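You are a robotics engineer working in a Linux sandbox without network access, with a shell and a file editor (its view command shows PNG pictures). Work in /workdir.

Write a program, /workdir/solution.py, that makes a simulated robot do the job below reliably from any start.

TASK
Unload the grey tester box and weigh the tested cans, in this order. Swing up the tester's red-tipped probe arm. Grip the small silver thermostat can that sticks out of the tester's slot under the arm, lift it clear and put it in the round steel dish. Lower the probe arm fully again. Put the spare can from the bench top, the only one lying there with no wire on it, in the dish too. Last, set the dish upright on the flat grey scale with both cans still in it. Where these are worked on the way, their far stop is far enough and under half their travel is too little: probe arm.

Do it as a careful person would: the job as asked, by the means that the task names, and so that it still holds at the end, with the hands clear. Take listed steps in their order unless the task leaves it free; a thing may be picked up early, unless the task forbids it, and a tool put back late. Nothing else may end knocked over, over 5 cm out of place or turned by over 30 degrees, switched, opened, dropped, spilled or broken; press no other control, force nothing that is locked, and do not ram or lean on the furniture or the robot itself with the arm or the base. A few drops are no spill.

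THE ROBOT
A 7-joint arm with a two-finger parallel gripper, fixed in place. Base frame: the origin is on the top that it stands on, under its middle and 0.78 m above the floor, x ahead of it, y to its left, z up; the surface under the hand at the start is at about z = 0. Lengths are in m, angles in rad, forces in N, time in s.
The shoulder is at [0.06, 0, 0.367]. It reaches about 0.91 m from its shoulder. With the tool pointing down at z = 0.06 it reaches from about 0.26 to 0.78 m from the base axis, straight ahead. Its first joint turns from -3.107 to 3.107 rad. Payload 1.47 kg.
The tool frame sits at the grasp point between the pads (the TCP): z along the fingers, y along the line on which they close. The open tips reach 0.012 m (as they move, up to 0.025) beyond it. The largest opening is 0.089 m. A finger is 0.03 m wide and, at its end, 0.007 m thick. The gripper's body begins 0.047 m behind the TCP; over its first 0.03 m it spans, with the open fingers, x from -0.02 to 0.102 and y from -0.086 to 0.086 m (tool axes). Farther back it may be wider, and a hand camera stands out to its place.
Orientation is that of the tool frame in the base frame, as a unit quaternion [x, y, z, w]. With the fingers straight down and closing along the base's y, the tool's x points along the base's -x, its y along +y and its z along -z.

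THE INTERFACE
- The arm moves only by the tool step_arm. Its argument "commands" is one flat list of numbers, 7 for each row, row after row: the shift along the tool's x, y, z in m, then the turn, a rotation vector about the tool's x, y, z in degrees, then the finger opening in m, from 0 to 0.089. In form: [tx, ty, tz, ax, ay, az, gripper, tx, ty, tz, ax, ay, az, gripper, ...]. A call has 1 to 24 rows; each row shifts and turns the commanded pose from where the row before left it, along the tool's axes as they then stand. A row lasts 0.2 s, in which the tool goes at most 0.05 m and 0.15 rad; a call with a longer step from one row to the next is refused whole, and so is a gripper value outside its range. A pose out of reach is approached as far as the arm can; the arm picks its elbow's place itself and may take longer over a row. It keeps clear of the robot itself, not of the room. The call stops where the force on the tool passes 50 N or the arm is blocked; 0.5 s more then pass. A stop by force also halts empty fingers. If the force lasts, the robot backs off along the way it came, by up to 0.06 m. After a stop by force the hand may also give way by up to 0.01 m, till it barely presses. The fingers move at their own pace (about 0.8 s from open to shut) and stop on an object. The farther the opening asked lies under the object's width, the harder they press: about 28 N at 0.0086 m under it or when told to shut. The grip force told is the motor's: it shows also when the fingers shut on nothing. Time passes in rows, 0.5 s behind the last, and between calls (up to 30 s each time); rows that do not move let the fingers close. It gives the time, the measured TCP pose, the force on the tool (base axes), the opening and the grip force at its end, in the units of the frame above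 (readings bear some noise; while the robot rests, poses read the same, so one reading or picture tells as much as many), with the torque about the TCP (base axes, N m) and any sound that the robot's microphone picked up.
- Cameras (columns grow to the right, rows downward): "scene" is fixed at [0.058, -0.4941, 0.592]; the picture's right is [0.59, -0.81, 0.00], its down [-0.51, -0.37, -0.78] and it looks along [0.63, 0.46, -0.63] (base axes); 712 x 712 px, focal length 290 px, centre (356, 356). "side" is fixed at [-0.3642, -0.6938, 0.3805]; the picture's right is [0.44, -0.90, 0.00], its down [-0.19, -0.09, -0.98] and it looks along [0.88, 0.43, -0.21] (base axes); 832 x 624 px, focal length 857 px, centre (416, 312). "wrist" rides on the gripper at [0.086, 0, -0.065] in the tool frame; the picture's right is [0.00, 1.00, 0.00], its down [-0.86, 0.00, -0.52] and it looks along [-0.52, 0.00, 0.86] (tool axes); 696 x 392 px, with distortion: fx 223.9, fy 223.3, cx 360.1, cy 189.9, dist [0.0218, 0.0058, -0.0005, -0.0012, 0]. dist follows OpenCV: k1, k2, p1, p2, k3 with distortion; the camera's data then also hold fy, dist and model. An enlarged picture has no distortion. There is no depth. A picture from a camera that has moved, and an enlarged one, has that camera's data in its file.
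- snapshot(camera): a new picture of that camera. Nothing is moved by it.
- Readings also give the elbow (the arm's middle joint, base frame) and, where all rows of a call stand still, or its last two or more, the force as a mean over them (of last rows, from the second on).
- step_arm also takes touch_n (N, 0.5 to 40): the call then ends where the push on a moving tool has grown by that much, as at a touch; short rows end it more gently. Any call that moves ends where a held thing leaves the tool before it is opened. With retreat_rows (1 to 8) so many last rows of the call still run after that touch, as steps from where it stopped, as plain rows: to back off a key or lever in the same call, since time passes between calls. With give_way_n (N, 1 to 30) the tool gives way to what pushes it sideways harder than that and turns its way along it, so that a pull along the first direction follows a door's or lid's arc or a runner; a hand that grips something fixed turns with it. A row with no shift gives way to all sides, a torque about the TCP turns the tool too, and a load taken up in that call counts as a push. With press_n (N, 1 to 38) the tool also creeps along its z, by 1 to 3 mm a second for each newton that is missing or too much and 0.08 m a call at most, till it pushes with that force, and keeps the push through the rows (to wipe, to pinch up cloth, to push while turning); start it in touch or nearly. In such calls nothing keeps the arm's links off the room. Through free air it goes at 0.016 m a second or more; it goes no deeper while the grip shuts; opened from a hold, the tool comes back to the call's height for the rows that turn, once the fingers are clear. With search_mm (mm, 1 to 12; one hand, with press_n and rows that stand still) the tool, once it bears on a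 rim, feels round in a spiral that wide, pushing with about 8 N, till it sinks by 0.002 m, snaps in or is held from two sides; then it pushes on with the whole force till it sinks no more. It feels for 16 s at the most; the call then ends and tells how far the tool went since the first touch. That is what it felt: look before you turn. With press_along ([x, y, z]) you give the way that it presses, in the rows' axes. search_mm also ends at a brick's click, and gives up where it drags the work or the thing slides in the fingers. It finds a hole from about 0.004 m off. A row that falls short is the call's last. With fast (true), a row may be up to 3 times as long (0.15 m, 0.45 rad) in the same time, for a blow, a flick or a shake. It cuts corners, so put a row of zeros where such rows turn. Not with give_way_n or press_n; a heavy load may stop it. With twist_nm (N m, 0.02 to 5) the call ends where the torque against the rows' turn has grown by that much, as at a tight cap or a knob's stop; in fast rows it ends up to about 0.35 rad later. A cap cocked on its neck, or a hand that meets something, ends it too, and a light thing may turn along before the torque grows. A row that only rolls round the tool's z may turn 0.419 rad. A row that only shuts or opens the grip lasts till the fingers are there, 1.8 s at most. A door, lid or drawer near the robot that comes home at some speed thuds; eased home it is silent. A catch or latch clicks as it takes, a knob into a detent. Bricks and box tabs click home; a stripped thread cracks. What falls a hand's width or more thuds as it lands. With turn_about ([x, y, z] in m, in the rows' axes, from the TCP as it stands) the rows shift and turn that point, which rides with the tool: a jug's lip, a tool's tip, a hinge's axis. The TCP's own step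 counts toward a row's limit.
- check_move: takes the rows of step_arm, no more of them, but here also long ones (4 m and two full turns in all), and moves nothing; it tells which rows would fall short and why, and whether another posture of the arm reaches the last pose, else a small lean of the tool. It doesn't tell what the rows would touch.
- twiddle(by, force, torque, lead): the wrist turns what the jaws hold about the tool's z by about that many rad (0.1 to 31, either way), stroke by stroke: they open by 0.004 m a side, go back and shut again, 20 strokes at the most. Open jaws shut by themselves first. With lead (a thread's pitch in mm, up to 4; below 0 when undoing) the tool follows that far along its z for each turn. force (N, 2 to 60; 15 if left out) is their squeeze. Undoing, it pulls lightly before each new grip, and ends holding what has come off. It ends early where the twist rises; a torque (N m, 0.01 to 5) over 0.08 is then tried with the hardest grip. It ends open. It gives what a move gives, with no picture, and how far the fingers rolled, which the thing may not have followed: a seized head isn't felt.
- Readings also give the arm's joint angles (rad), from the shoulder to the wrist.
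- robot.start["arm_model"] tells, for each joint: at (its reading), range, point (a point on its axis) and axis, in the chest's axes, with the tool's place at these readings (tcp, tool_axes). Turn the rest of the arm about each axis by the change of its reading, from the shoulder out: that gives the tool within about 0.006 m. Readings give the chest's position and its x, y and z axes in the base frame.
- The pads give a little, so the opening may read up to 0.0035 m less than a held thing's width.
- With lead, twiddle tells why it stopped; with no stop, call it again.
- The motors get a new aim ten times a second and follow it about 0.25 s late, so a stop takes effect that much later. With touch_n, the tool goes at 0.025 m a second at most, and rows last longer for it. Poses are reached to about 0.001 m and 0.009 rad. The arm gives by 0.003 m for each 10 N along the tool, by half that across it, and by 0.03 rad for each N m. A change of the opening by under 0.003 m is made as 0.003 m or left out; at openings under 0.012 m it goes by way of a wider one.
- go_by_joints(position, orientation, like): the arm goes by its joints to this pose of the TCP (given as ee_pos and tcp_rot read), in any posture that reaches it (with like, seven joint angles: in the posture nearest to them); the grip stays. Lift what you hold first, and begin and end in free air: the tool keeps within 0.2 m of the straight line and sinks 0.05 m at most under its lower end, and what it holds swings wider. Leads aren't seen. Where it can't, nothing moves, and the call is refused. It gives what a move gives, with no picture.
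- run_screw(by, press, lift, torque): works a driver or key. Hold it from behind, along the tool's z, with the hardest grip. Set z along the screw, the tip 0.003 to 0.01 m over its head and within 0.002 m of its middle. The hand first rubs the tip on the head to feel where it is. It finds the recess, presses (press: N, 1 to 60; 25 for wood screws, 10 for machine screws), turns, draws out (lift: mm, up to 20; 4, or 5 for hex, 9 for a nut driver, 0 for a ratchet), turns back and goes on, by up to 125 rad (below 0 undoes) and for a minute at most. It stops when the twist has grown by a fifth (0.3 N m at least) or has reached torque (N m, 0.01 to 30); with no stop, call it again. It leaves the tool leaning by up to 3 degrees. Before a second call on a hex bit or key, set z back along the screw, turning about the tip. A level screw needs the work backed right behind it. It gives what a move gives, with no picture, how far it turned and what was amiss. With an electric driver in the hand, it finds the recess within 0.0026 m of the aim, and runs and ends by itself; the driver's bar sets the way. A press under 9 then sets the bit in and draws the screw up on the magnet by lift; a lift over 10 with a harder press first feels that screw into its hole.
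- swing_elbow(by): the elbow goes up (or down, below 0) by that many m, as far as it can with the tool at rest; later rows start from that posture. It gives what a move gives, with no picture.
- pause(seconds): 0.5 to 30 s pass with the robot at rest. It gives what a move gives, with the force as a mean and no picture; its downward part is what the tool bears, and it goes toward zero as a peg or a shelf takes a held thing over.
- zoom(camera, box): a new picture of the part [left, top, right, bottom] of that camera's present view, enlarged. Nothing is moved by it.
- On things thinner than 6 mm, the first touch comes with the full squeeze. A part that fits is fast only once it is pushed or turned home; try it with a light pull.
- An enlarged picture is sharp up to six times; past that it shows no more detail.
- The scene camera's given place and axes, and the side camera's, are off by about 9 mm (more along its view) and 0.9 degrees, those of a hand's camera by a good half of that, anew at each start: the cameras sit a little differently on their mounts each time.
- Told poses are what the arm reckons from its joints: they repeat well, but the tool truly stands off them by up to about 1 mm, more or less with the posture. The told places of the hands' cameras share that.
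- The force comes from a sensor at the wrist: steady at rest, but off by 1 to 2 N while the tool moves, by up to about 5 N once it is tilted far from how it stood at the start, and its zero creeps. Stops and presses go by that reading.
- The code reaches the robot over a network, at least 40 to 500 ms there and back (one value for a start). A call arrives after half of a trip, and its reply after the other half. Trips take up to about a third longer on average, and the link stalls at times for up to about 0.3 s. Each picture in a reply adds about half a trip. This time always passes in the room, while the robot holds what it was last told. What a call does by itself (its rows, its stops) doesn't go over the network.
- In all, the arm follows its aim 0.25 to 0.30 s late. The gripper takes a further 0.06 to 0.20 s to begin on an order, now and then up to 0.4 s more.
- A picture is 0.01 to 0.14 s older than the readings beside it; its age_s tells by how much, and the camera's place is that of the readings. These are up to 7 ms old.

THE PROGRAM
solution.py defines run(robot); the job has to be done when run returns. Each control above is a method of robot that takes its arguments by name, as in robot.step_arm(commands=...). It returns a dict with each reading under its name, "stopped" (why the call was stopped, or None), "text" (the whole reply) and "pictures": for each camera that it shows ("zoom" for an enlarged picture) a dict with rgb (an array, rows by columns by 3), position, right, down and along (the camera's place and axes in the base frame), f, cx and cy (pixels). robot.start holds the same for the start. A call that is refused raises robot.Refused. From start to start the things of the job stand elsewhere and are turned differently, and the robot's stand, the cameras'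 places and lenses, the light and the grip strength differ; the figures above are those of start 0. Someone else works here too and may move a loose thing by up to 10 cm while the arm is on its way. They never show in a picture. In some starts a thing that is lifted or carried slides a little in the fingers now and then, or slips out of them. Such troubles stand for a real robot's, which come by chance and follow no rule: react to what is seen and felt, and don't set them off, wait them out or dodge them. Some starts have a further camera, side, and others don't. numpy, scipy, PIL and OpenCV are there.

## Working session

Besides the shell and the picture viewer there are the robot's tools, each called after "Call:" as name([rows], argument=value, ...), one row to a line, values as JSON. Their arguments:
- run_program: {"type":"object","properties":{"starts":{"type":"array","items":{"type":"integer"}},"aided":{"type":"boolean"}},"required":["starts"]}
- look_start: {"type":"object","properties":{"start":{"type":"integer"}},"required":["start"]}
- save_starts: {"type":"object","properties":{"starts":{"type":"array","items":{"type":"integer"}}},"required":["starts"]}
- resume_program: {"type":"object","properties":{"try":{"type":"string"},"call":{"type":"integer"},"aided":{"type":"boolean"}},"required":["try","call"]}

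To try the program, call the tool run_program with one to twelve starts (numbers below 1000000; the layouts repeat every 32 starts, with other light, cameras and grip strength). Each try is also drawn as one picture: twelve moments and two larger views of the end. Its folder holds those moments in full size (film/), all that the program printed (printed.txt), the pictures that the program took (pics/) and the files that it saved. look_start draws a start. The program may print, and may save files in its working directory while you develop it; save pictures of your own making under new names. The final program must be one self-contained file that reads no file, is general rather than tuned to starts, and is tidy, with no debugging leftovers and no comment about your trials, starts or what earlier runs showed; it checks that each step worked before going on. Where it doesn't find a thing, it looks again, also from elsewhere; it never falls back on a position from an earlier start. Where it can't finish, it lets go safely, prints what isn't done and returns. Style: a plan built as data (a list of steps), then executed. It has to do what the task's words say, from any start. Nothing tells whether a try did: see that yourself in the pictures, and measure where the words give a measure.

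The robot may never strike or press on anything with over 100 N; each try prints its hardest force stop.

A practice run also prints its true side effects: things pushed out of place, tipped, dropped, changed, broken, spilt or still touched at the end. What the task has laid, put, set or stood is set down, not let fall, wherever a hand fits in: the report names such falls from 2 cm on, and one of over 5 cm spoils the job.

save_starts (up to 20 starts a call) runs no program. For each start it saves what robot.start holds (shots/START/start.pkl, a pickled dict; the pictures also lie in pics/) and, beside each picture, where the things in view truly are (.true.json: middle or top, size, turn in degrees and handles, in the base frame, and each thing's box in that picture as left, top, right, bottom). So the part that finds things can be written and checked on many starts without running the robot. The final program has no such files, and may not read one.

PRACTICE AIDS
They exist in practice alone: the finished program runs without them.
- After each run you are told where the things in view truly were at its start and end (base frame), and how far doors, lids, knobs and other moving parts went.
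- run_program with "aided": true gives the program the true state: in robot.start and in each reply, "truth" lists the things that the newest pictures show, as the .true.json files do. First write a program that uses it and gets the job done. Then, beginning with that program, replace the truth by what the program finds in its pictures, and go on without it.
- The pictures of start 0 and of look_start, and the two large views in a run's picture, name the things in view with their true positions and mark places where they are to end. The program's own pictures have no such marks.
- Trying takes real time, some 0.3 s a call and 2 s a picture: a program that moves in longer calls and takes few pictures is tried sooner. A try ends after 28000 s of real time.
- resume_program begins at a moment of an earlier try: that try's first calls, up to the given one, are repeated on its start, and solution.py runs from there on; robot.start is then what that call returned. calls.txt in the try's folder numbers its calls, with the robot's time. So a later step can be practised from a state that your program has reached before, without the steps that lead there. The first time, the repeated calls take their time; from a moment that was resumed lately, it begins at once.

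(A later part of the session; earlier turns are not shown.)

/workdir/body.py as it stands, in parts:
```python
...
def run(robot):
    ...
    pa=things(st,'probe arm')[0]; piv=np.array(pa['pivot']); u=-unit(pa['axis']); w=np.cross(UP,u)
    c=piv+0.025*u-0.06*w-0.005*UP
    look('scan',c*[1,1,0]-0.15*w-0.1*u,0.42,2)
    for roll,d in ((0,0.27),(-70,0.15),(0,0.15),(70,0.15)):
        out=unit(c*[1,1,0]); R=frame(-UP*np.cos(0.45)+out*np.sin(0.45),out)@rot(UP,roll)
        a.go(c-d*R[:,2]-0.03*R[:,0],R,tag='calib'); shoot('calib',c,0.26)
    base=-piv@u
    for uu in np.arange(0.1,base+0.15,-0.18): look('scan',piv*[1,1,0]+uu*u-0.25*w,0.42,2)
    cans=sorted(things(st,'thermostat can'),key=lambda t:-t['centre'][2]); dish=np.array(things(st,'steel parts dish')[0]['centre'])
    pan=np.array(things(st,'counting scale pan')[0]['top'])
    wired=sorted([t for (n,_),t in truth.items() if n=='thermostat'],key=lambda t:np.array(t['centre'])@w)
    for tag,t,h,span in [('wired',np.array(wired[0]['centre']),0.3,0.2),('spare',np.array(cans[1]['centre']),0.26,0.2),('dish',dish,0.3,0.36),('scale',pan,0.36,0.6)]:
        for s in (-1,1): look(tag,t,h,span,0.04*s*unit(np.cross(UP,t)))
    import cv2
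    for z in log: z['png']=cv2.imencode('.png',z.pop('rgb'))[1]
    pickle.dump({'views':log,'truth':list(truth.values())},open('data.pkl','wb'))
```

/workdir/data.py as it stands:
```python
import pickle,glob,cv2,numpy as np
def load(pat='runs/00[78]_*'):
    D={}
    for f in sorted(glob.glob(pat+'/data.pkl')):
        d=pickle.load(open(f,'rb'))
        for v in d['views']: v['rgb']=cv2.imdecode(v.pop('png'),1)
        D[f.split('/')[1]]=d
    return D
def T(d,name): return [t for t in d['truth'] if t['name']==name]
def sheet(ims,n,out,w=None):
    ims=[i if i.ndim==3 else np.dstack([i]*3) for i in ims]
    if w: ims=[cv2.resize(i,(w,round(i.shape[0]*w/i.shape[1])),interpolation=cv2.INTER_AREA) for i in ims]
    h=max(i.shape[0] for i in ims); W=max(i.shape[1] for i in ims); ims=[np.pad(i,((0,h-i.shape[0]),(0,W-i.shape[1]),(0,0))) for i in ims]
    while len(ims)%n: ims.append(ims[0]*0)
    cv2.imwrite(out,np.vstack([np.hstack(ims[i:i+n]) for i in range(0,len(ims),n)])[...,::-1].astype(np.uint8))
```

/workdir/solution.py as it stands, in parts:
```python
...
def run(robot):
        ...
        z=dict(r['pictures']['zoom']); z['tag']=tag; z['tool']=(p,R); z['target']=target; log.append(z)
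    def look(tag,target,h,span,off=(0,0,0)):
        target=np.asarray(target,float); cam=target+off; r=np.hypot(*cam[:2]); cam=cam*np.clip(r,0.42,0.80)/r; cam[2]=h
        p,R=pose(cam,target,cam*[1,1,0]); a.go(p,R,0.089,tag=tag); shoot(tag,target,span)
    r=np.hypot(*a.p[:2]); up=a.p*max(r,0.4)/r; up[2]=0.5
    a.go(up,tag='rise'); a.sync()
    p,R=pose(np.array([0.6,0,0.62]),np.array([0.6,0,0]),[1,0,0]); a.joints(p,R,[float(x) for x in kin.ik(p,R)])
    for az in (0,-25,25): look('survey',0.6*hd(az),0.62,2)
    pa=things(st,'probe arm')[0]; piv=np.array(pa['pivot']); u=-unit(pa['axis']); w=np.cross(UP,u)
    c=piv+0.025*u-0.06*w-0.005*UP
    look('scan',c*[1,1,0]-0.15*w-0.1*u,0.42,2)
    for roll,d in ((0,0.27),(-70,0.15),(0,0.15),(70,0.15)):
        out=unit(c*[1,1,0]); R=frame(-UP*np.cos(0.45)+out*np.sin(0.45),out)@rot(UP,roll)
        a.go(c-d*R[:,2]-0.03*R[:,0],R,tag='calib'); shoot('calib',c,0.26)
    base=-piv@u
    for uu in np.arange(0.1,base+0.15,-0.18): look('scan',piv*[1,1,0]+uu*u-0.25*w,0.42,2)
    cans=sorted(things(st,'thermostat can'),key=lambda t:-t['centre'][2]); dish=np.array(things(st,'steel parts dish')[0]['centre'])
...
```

View /workdir/v/a.jpg

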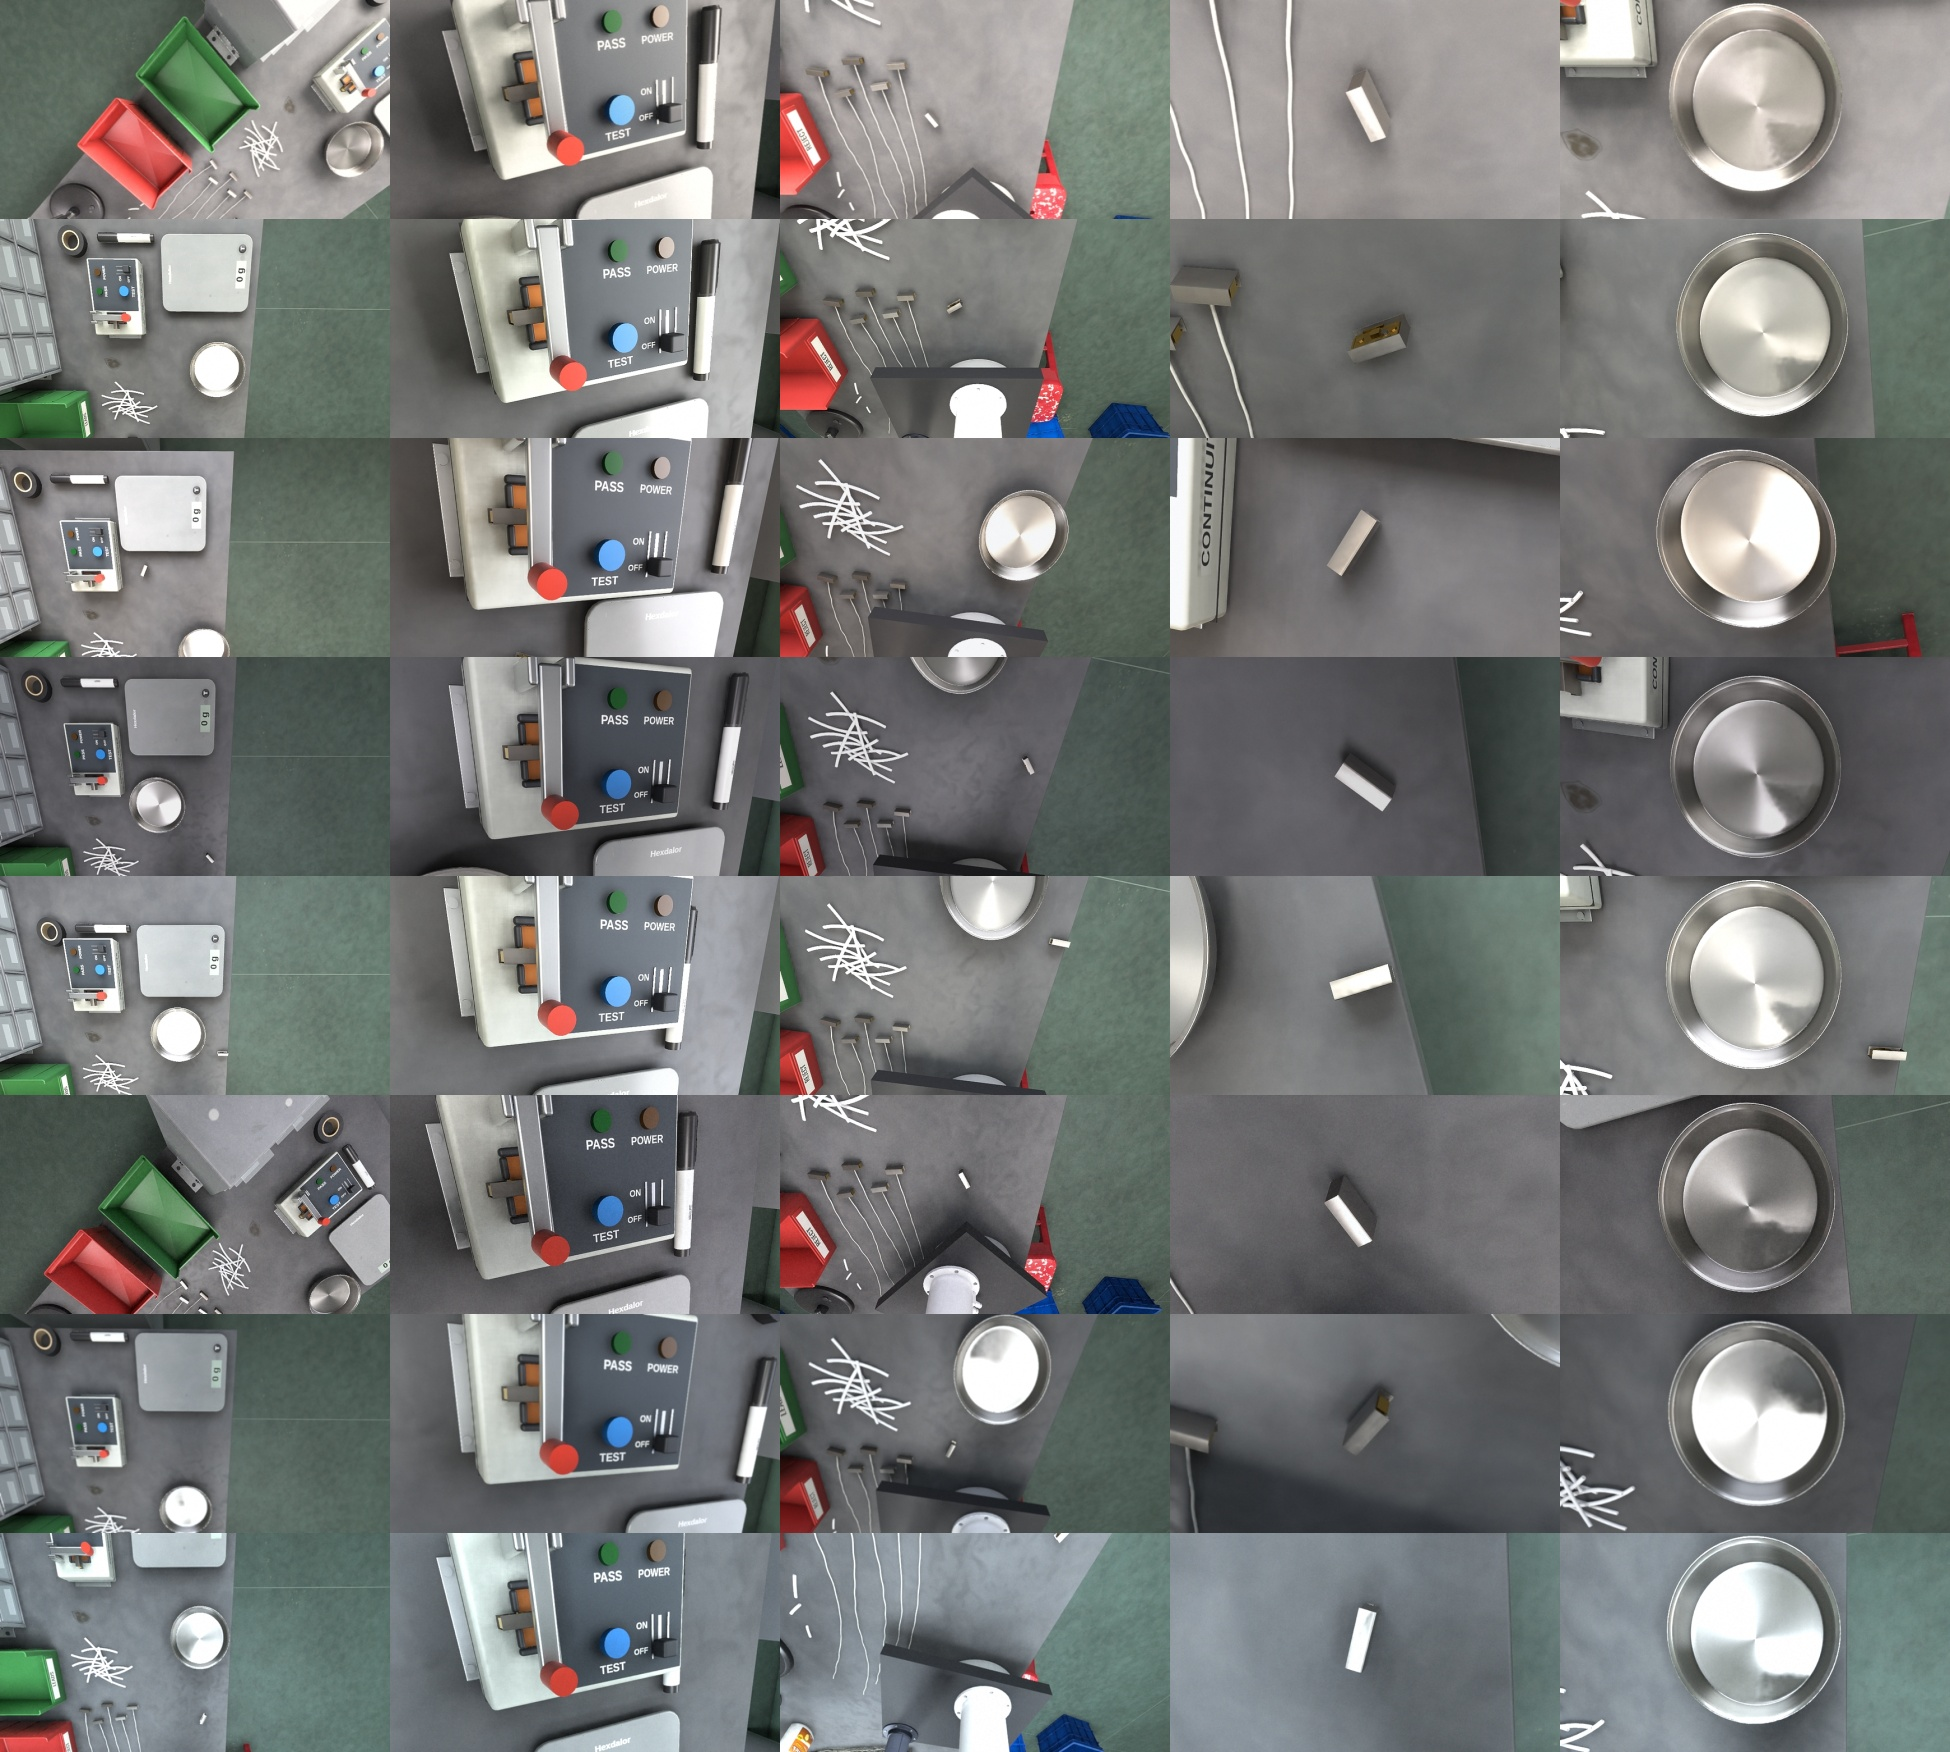

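```bash
cd /workdir; mkdir -p src
cat > src/10_base.py <<'E'
"""Unload the tester, put both cans in the steel dish and set the dish on the scale.

Everything is found with the wrist camera, whose mount is first calibrated on the tester.
The job is the list PLAN at the end; each step checks its own result.
"""
from collections import namedtuple

import cv2
import numpy as np
from scipy.optimize import least_squares
from scipy.spatial.transform import Rotation

UP = np.array([0.0, 0.0, 1.0])


class Trouble(Exception):
    """A step cannot be finished."""


def unit(vector):
    vector = np.asarray(vector, float)
    return vector / np.linalg.norm(vector)


def level(point, z=0.0):
    return np.array([point[0], point[1], z])


def span(point):
    """Horizontal length."""
    return float(np.hypot(point[0], point[1]))


def heading(yaw):
    return np.array([np.cos(yaw), np.sin(yaw), 0.0])


def bearing(vector):
    return float(np.arctan2(vector[1], vector[0]))


def turn(axis, angle):
    return Rotation.from_rotvec(unit(axis) * angle).as_matrix()


def axes_from(z, x):
    """The frame with this z axis and its x axis as near to x as can be."""
    z = unit(z)
    x = unit(x - z * np.dot(x, z))
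    return np.column_stack([x, np.cross(z, x), z])


def grid(*ranges):
    return np.stack(np.meshgrid(*ranges, indexing="ij"), -1).reshape(-1, len(ranges))


E
cat > src/20_view.py <<'E'
# ---------------------------------------------------------------- pictures

class View:
    """An enlarged wrist picture; mount is the camera's error on the hand (shift, turn)."""

    def __init__(self, picture, mount):
        self.rgb = cv2.GaussianBlur(picture["rgb"].astype(np.float32), (0, 0), 0.7)
        self.f = picture["f"]
        self.middle = np.array([picture["cx"], picture["cy"]])
        self.told_place = np.array(picture["position"])
        self.told_axes = axes_from(picture["along"], np.array(picture["right"]))
        self.set_mount(mount)

    def set_mount(self, mount):
        self.place = self.told_place + self.told_axes @ mount[:3]
        self.axes = self.told_axes @ Rotation.from_rotvec(mount[3:]).as_matrix()

    def project(self, points):
        local = (points - self.place) @ self.axes
        return self.middle + self.f * local[..., :2] / np.maximum(local[..., 2:], 1e-3)

    def shows(self, points, border=2):
        pixels = self.project(points)
        size = np.array(self.rgb.shape[1::-1])
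        return np.all((pixels > border) & (pixels < size - 1 - border), axis=-1)

    def on_level(self, pixel, z):
        ray = self.axes @ np.append((pixel - self.middle) / self.f, 1.0)
        return self.place + ray * (z - self.place[2]) / ray[2]

    def scale_at(self, point):
        """Pixels per metre."""
        return self.f / np.dot(point - self.place, self.axes[:, 2])

    def sample(self, points, image=None):
        """Bilinear values at points of shape (rows, columns, 3)."""
        pixels = self.project(points).astype(np.float32)
        return cv2.remap(self.rgb if image is None else image, pixels, None, cv2.INTER_LINEAR,
                         borderMode=cv2.BORDER_REPLICATE)


class Patch:
    """A level square of sample points; its columns run along yaw."""

    def __init__(self, centre, half, step, yaw=0.0):
        ticks = np.arange(-round(half / step), round(half / step) + 1) * step
        self.step = step
        self.points = (centre + ticks[None, :, None] * heading(yaw)
                       + ticks[:, None, None] * heading(yaw + np.pi / 2))


E
cat > src/30_tester.py <<'E'
# ---------------------------------------------------------------- the tester

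# Tester frame: origin under the hinge, x along the hinge towards the panel, y to the back.
# Its coloured round parts, by colour channel: middle and radius.
MARKS = {0: ((0.0, -0.079, 0.091), 0.009), 1: ((0.06, -0.014, 0.054), 0.005),
         2: ((0.06, -0.069, 0.055), 0.009)}
RED, GREEN, BLUE = 0, 1, 2


class Tester:
    def __init__(self, x, y, yaw):
        self.origin, self.yaw = np.array([x, y, 0.0]), yaw
        self.axes = turn(UP, yaw)
        self.side, self.back = self.axes[:, 0], self.axes[:, 1]

    def at(self, local):
        return self.origin + np.asarray(local) @ self.axes.T

    def local(self, points):
        return (points - self.origin) @ self.axes


def colour_spots(view, channel):
    """Middle and radius, in pixels, of each compact spot of a primary colour."""
    rgb = view.rgb
    rival = {RED: rgb[..., GREEN], GREEN: rgb[..., [RED, BLUE]].max(-1), BLUE: rgb[..., RED]}[channel]
    purity = (rgb[..., channel] - rival) / (rgb[..., channel] + 15)
    mask = purity > {RED: 0.25, GREEN: 0.15, BLUE: 0.33}[channel]
    if channel == RED:
        mask &= rgb[..., GREEN] - rgb[..., BLUE] < 0.22 * (rgb[..., RED] - rgb[..., BLUE])
    spots = []
    for outline in cv2.findContours(mask.astype(np.uint8), cv2.RETR_EXTERNAL, cv2.CHAIN_APPROX_NONE)[0]:
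        hull = cv2.moments(cv2.convexHull(outline))
        if hull["m00"] > 10 and hull["m00"] > 0.35 * np.pi * cv2.minEnclosingCircle(outline)[1] ** 2:
            middle = np.array([hull["m10"], hull["m01"]]) / hull["m00"]
            spots.append((middle, np.sqrt(hull["m00"] / np.pi) + 0.5))
    return spots


def mark_places(view, channel, z=None):
    """Pixel and place of each spot that has a mark's size at the mark's height."""
    middle, radius = MARKS[channel]
    found = []
    for pixel, size in colour_spots(view, channel):
        place = view.on_level(pixel, middle[2] if z is None else z)
        whole = view.shows(place, 1.15 * size)
        if whole and 0.7 < size / view.scale_at(place) / radius < 1.7:
            found.append((pixel, place))
    return found


def spot_tester(view):
    """The tester from its red knob, blue key and green lamp, or None."""
    offset = np.subtract(MARKS[BLUE][0], MARKS[RED][0])
    lamps = [place for _, place in mark_places(view, GREEN)]
    for _, knob in mark_places(view, RED):
        for _, key in mark_places(view, BLUE):
            if abs(span(key - knob) - span(offset)) < 0.008:
                yaw = bearing(key - knob) - bearing(offset)
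                tester = Tester(*(knob - turn(UP, yaw) @ MARKS[RED][0])[:2], yaw)
                if any(span(lamp - tester.at(MARKS[GREEN][0])) < 0.015 for lamp in lamps):
                    return tester
    return None


def calibrate(views, rough):
    """Fit the camera's mount and the tester's pose together; gives both and the misfit."""
    seen = []
    for view in views:
        for channel, (middle, _) in MARKS.items():
            seen += [(view, middle, pixel) for pixel, place in mark_places(view, channel)
                     if span(place - rough.at(middle)) < 0.025]

    def misfit(values):
        tester = Tester(*values[6:])
        for view in views:
            view.set_mount(values[:6])
        errors = [(view.project(tester.at(middle)) - pixel) / view.scale_at(tester.at(middle))
                  for view, middle, pixel in seen]
        return np.concatenate([*errors, values[:3] * 0.1, values[3:6] * 0.05])

    if len(seen) < 8:
        return np.zeros(6), rough, np.inf
    fit = least_squares(misfit, [0] * 6 + [*rough.origin[:2], rough.yaw], loss="soft_l1", f_scale=0.0005)
    return fit.x[:6], Tester(*fit.x[6:]), float(np.sqrt(np.mean(misfit(fit.x) ** 2)))


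E
cat > t_tester.py <<'E'
import glob
exec(''.join(open(f).read() for f in sorted(glob.glob('src/[123]*.py'))))
from data import *
np.set_printoptions(precision=2,suppress=True,linewidth=170)
D=load(); S=[]
for k,d in D.items():
    pa=T(d,'probe arm')[0]; true=Tester(*pa['pivot'][:2],bearing(-np.array(pa['axis'])))
    V=[(v['tag'],View(v,np.zeros(6))) for v in d['views']]
    sp=[spot_tester(v) for t,v in V if t=='survey']
    rough=[s for s in sp if s][0]
    vs=[v for t,v in V if t=='calib']
    seen=[(v,c,px) for v in vs for c in MARKS for px,pl in mark_places(v,c) if span(pl-rough.at(MARKS[c][0]))<0.025]
    S.append((true,vs,seen))
    m,t,e=calibrate(vs,rough)
    print(k,[s and round(span(s.origin-true.origin)*1000) for s in sp],len(seen),m[:3]*1000,np.degrees(m[3:]),'err',true.local(t.origin)[:2]*1000,round(np.degrees(t.yaw-true.yaw),2),'rms',round(e*1000,2))
def f(x):
    out=[]
    for i,(true,vs,seen) in enumerate(S):
        m=x[9+6*i:15+6*i]
        for v in vs: v.set_mount(m)
        for v,c,px in seen:
            P=true.at(x[3*c:3*c+3]); out.append((v.project(P)-px)/v.scale_at(P))
        out+=[m[:3]*0.1,m[3:]*0.05]
    return np.concatenate(out)
r=least_squares(f,np.r_[np.ravel([MARKS[c][0] for c in range(3)]),np.zeros(6*len(S))],loss='soft_l1',f_scale=0.0005)
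print(r.x[:9].reshape(3,3)*1000,np.sqrt(np.mean(r.fun**2))*1000)
E
python3 t_tester.py
```

```text
007_start0 [4, None, None] 12 [-0.66  0.37  6.51] [ 0.17 -0.05 -0.16] err [-1.93  1.22] 1.06 rms 0.95
007_start5 [3, 8, 7] 12 [ 0.59 -1.97 -0.06] [-0.17  0.29 -0.04] err [-2.7   1.54] 1.47 rms 0.83
007_start6 [11, 17, 10] 12 [-1.54 -2.44  4.78] [ 0.42 -0.55 -0.57] err [-2.53 -0.52] 1.55 rms 0.97
008_start11 [None, None, 8] 12 [ 2.79 -3.29 18.9 ] [ 0.06  0.63 -0.04] err [-1.35  1.16] 1.66 rms 0.95
008_start15 [7, None, 8] 12 [-0.05 -5.43  4.45] [ 0.63  0.05 -0.26] err [-0.95  0.89] 1.7 rms 0.92
008_start16 [4, None, 3] 12 [ 0.92  3.16 12.49] [ 1.01  0.25 -0.16] err [-1.87  1.06] 1.45 rms 0.92
008_start2 [15, 13, None] 12 [ 2.57 -3.16 12.4 ] [0.5  0.93 0.07] err [-3.03  1.25] 1.38 rms 0.88
008_start3 [6, None, 3] 12 [-1.53 -0.52 11.99] [ 0.28  0.19 -0.12] err [-0.55 -0.27] 1.29 rms 0.9Traceback (most recent call last):
  File "/workdir/t_tester.py", line 10, in <module>
    rough=[s for s in sp if s][0]
          ~~~~~~~~~~~~~~~~~~~~^^^
IndexError: list index out of range
```

```bash
cd /workdir; sed -i 's/rough=\[s for s in sp if s\]\[0\]/rough=([s for s in sp if s]+[true])[0]/' t_tester.py; cat >> t_tester.py <<'E'
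ims=[]
for (k,d),(true,_,_) in zip(D.items(),S):
    for v in d['views']:
        if v['tag']=='survey':
            V=View(v,np.zeros(6))
            if V.shows(true.at([[0,-0.08,0.09],[0.06,-0.02,0.05]])).all() and spot_tester(V) is None:
                print(k,[[ (true.local(p)*1000).round() for _,p in mark_places(V,c) if span(p-true.origin)<0.15] for c in range(3)], [V.rgb[tuple(V.project(true.at(MARKS[c][0])).astype(int)[::-1])] for c in range(3)])
for i in (1,3):
  true,vs,_=S[i]
  for v,z in ((vs[0],0.05),(vs[2],0.05),(vs[2],0.083)):
    P=Patch(true.at([0.03,-0.04,z]),0.1,0.0004,true.yaw); im=v.sample(P.points).copy()
    for a in range(-60,130,20):
        x=int((a-30+100)/0.4); cv2.line(im,(x,0),(x,8),(255,0,255),1); cv2.putText(im,str(a),(x-8,20),0,0.35,(255,255,0))
    for a in range(-120,60,20):
        y=int((a+40+100)/0.4); cv2.line(im,(0,y),(8,y),(255,0,255),1); cv2.putText(im,str(a),(10,y+4),0,0.35,(255,255,0))
    ims.append(im)
sheet(ims,3,'v/a.jpg')
E
python3 t_tester.py | tail -n +9
```

```text
008_start4 [None, None, None] 12 [ 0.87 -0.45  8.34] [-0.24  0.18 -0.04] err [-1.83  1.4 ] 1.67 rms 0.89
[[  1.16 -78.02  89.71]
 [ 60.15  -8.97  52.29]
 [ 60.45 -68.44  53.77]] 0.5330783418637323
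007_start0 [[array([  4., -81.,  91.])], [], [array([ 63., -72.,  55.])]] [array([254.4 , 124.87, 105.49], dtype=float32), array([ 62.05, 121.74,  65.4 ], dtype=float32), array([122.39, 205.48, 254.73], dtype=float32)]
008_start11 [[array([  3., -66.,  91.])], [], [array([ 64., -56.,  55.])]] [array([216.74, 167.12, 158.77], dtype=float32), array([144.82, 148.75, 154.26], dtype=float32), array([ 70.11,  89.62, 115.17], dtype=float32)]
008_start11 [[], [], [array([ 67., -52.,  55.])]] [array([152.89,  77.83,  68.91], dtype=float32), array([107.25, 112.78, 120.63], dtype=float32), array([73.8 , 83.06, 96.41], dtype=float32)]
008_start15 [[array([ -7., -79.,  91.])], [], [array([ 53., -68.,  55.])]] [array([159.11,  51.71,  42.91], dtype=float32), array([73.43, 85.56, 79.89], dtype=float32), array([ 49.91, 133.94, 211.4 ], dtype=float32)]
008_start16 [[array([  0., -76.,  91.])], [], [array([ 60., -65.,  55.])]] [array([204.59,  61.33,  47.59], dtype=float32), array([36.01, 59.91, 47.54], dtype=float32), array([ 83.76, 194.18, 253.45], dtype=float32)]
008_start3 [[array([  5., -81.,  91.])], [array([ 65., -12.,  54.])], []] [array([244.41,  78.93,  60.4 ], dtype=float32), array([34.76, 79.59, 45.24], dtype=float32), array([ 49.93, 158.76, 250.59], dtype=float32)]
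```

View /workdir/v/a.jpg

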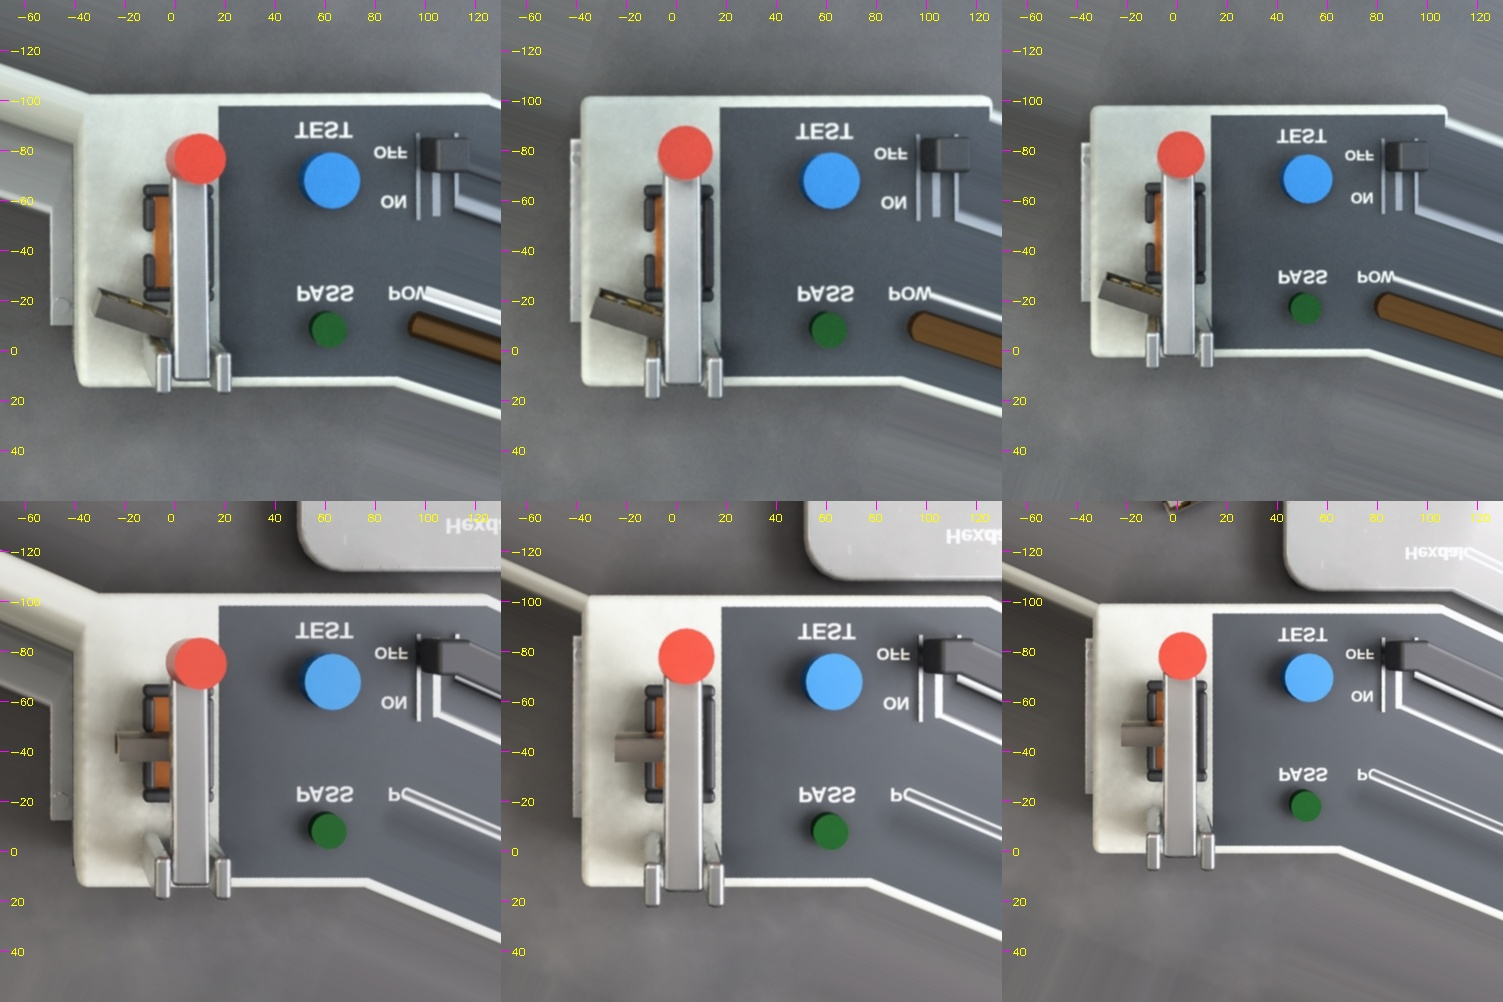

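```bash
cd /workdir
python3 - <<'E'
s=open('src/30_tester.py').read()
a=s.index('MARKS = {'); b=s.index('class Tester')
s=s[:a]+'''RED, GREEN, BLUE = 0, 1, 2
MARKS = {RED: ((0.0, -0.079, 0.0905), 0.009), GREEN: ((0.06, -0.009, 0.0525), 0.0065),
         BLUE: ((0.06, -0.069, 0.0545), 0.0105)}


'''+s[b:]
a=s.index('def colour_spots'); b=s.index('def calibrate')
s=s[:a]+'''def colour_spots(view, channel):
    """Middle and radius, in pixels, of each compact spot of a primary colour."""
    rgb = view.rgb
    rival = {RED: rgb[..., GREEN], GREEN: rgb[..., [RED, BLUE]].max(-1), BLUE: rgb[..., RED]}[channel]
    purity = (rgb[..., channel] - rival) / (rgb[..., channel] + 15)
    if channel == RED:
        copper = rgb[..., GREEN] - rgb[..., BLUE] > 0.22 * (rgb[..., RED] - rgb[..., BLUE])
        purity[copper] = 0
    spots = []
    for least in {RED: (0.25, 0.15), GREEN: (0.15, 0.25, 0.08), BLUE: (0.4, 0.3, 0.5)}[channel]:
        mask = (purity > least).astype(np.uint8)
        for outline in cv2.findContours(mask, cv2.RETR_EXTERNAL, cv2.CHAIN_APPROX_NONE)[0]:
            hull = cv2.moments(cv2.convexHull(outline))
            if hull["m00"] > max(10, 0.35 * np.pi * cv2.minEnclosingCircle(outline)[1] ** 2):
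                middle = np.array([hull["m10"], hull["m01"]]) / hull["m00"]
                spots.append((middle, np.sqrt(hull["m00"] / np.pi) + 0.5))
    return spots


def mark_places(view, channel, z=None):
    """Pixel and place of each spot that has a mark's size at the mark's height."""
    middle, radius = MARKS[channel]
    found = []
    for pixel, size in colour_spots(view, channel):
        place = view.on_level(pixel, middle[2] if z is None else z)
        fits = view.shows(place, 1.15 * size) and 0.8 < size / view.scale_at(place) / radius < 1.55
        if fits and all(span(place - other) > radius for _, other in found):
            found.append((pixel, place))
    return found


def spot_tester(view):
    """The tester, roughly, from its red knob and blue key; None if it is not in view."""
    offset = np.subtract(MARKS[BLUE][0], MARKS[RED][0])
    pairs = [(abs(span(key - knob) - span(offset)), knob, key)
             for _, knob in mark_places(view, RED) for _, key in mark_places(view, BLUE)]
    miss, knob, key = min(pairs, key=lambda pair: pair[0], default=(np.inf, None, None))
    if miss > 0.008:
        return None
    yaw = bearing(key - knob) - bearing(offset)
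    return Tester(*(knob - turn(UP, yaw) @ MARKS[RED][0])[:2], yaw)


'''+s[b:]
open('src/30_tester.py','w').write(s)
E
python3 t_tester.py
```

```text
007_start0 [None, 5, None] 12 [ 0.08  1.3  -4.49] [-0.27 -0.22 -0.13] err [0.41 0.66] -0.38 rms 0.47
007_start5 [3, None, 7] 12 [  1.35  -1.78 -12.08] [-0.8   0.09  0.17] err [-0.32  1.11] 0.01 rms 0.31
007_start6 [11, 17, 10] 12 [-0.72 -1.85 -5.96] [-0.05 -0.74 -0.57] err [-0.45 -1.11] 0.14 rms 0.33
008_start11 [14, None, 8] 12 [ 3.95 -2.03  8.65] [-0.3   0.31  0.23] err [1.11 0.84] -0.03 rms 0.3
008_start15 [7, None, 8] 12 [ 0.55 -5.36 -5.69] [ 0.12 -0.14 -0.02] err [1.3  0.49] 0.12 rms 0.29
008_start16 [4, None, 3] 12 [2.   4.95 1.37] [ 0.67 -0.03  0.02] err [0.6  0.68] -0.13 rms 0.28
008_start2 [14, 12, None] 12 [ 3.45 -2.5   2.02] [0.03 0.65 0.44] err [-0.53  0.89] -0.26 rms 0.19
008_start3 [5, None, 3] 12 [-0.71  0.57  1.4 ] [-0.13 -0.09  0.17] err [ 1.99 -0.63] -0.43 rms 0.18
008_start4 [None, None, None] 12 [ 1.95  0.07 -2.51] [-0.76 -0.11  0.2 ] err [0.69 0.92] 0.1 rms 0.23
[[  1.09 -78.06  89.87]
 [ 60.03  -9.04  52.5 ]
 [ 60.28 -68.47  54.01]] 0.557096506078573
007_start0 [[array([  1., -78.,  91.])], [array([ 63., -10.,  52.])], []] [array([243.32, 155.16, 141.42], dtype=float32), array([124.52, 179.96, 124.98], dtype=float32), array([191.85, 246.78, 251.82], dtype=float32)]
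007_start5 [[], [array([ 61., -16.,  52.])], [array([ 61., -75.,  54.])]] [array([254.46,  96.48,  77.56], dtype=float32), array([ 57.54, 102.83,  71.07], dtype=float32), array([ 69.8 , 181.41, 254.97], dtype=float32)]
008_start11 [[], [array([67., 10., 52.])], [array([ 67., -52.,  54.])]] [array([152.89,  77.83,  68.91], dtype=float32), array([158.42, 162.66, 168.34], dtype=float32), array([73.8 , 83.06, 96.41], dtype=float32)]
008_start15 [[], [], [array([ 53., -68.,  54.])]] [array([159.11,  51.71,  42.91], dtype=float32), array([72.97, 85.75, 79.8 ], dtype=float32), array([ 49.44, 134.28, 211.92], dtype=float32)]
008_start16 [[], [], [array([ 60., -65.,  54.])]] [array([204.59,  61.33,  47.59], dtype=float32), array([101.  , 119.05, 106.8 ], dtype=float32), array([ 86.97, 195.51, 254.25], dtype=float32)]
008_start3 [[], [array([ 65., -10.,  52.])], [array([ 65., -70.,  54.])]] [array([244.41,  78.93,  60.4 ], dtype=float32), array([38.96, 89.45, 50.82], dtype=float32), array([ 49.93, 158.76, 250.59], dtype=float32)]
```

```bash
cd /workdir; sed -i 's|0.8 < size / view.scale_at(place) / radius < 1.55|0.8 < size / view.scale_at(place) / radius < (1.9 if channel == RED else 1.5)|; s|BLUE: (0.4, 0.3, 0.5)|BLUE: (0.4, 0.3, 0.5, 0.18)|' src/30_tester.py; cat > prep.py <<'E'
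import glob
exec(''.join(open(f).read() for f in sorted(glob.glob('src/[12345]*.py'))))
from data import *
np.set_printoptions(precision=2,suppress=True,linewidth=170)
def prep(pat='runs/00[78]_*'):
    D=load(pat)
    for k,d in D.items():
        pa=T(d,'probe arm')[0]; d['true']=Tester(*pa['pivot'][:2],bearing(-np.array(pa['axis'])))
        m,t,e=calibrate([View(v,np.zeros(6)) for v in d['views'] if v['tag']=='calib'],d['true'])
        d['tester']=t; d['mount']=m; d['V']={}
        for v in d['views']: d['V'].setdefault(v['tag'],[]).append(View(v,m))
    return D
E
python3 t_tester.py | tail -n +13; cat > t2.py <<'E'
from prep import *
D=prep('runs/008_start1[15]'); ims=[]
def ticks(im,half,step,d):
    for a in range(-int(half*1000)//d*d,int(half*1000),d):
        x=int((a+half*1000)/(step*1000)); cv2.line(im,(x,0),(x,8),(255,0,255),1); cv2.putText(im,str(a),(x-8,20),0,0.35,(255,255,0)); cv2.line(im,(0,x),(8,x),(255,0,255),1); cv2.putText(im,str(a),(10,x+4),0,0.35,(255,255,0))
    return im
for k,d in D.items():
    c=np.array(T(d,'counting scale')[0]['centre']); c[2]=0.018
    ims.append(ticks(np.mean([v.sample(Patch(c,0.125,0.0005,d['true'].yaw).points) for v in d['V']['scale']],0),0.125,0.0005,20))
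    c=np.array(T(d,'steel parts dish')[0]['centre']); c[2]=0.042
    ims.append(ticks(np.mean([v.sample(Patch(c,0.1,0.0004).points) for v in d['V']['dish']],0),0.1,0.0004,20))
    ims.append(ticks(d['V']['scan'][-1].sample(Patch(np.array([0,0,0.1]),0.25,0.001).points).copy(),0.25,0.001,50))
    for z in (0.040,0.042):
        r=np.arange(0.066,0.079,0.0005); a=np.linspace(0,6.28,200)
        P=level(c,z)+r[:,None,None]*np.stack([np.cos(a),np.sin(a),0*a],-1)[None]
        print(z,np.mean([v.sample(P).mean((1,2)) for v in d['V']['dish']],0).round())
sheet(ims,3,'v/a.jpg')
E
python3 t2.py
```

```text
0.04 [142. 141. 140. 138. 136. 133. 130. 126. 128. 132. 135. 139. 141. 141. 137. 134. 135. 144. 152. 129. 100.  87.  81.  79.  79.  79.]
0.042 [145. 144. 143. 142. 141. 140. 138. 135. 133. 136. 139. 138. 135. 133. 132. 135. 140. 136. 125. 106.  84.  79.  79.  79.  79.  79.]
0.04 [ 94.  94.  94.  94.  95.  96.  97.  99. 105. 114. 121. 128. 134. 131. 120. 112. 115. 117. 108. 107.  98.  77.  72.  73.  73.  73.]
0.042 [ 94.  94.  95.  95.  96.  98. 101. 108. 116. 122. 128. 131. 128. 118. 113. 117. 115. 106. 104.  98.  79.  72.  73.  73.  73.  74.]
```

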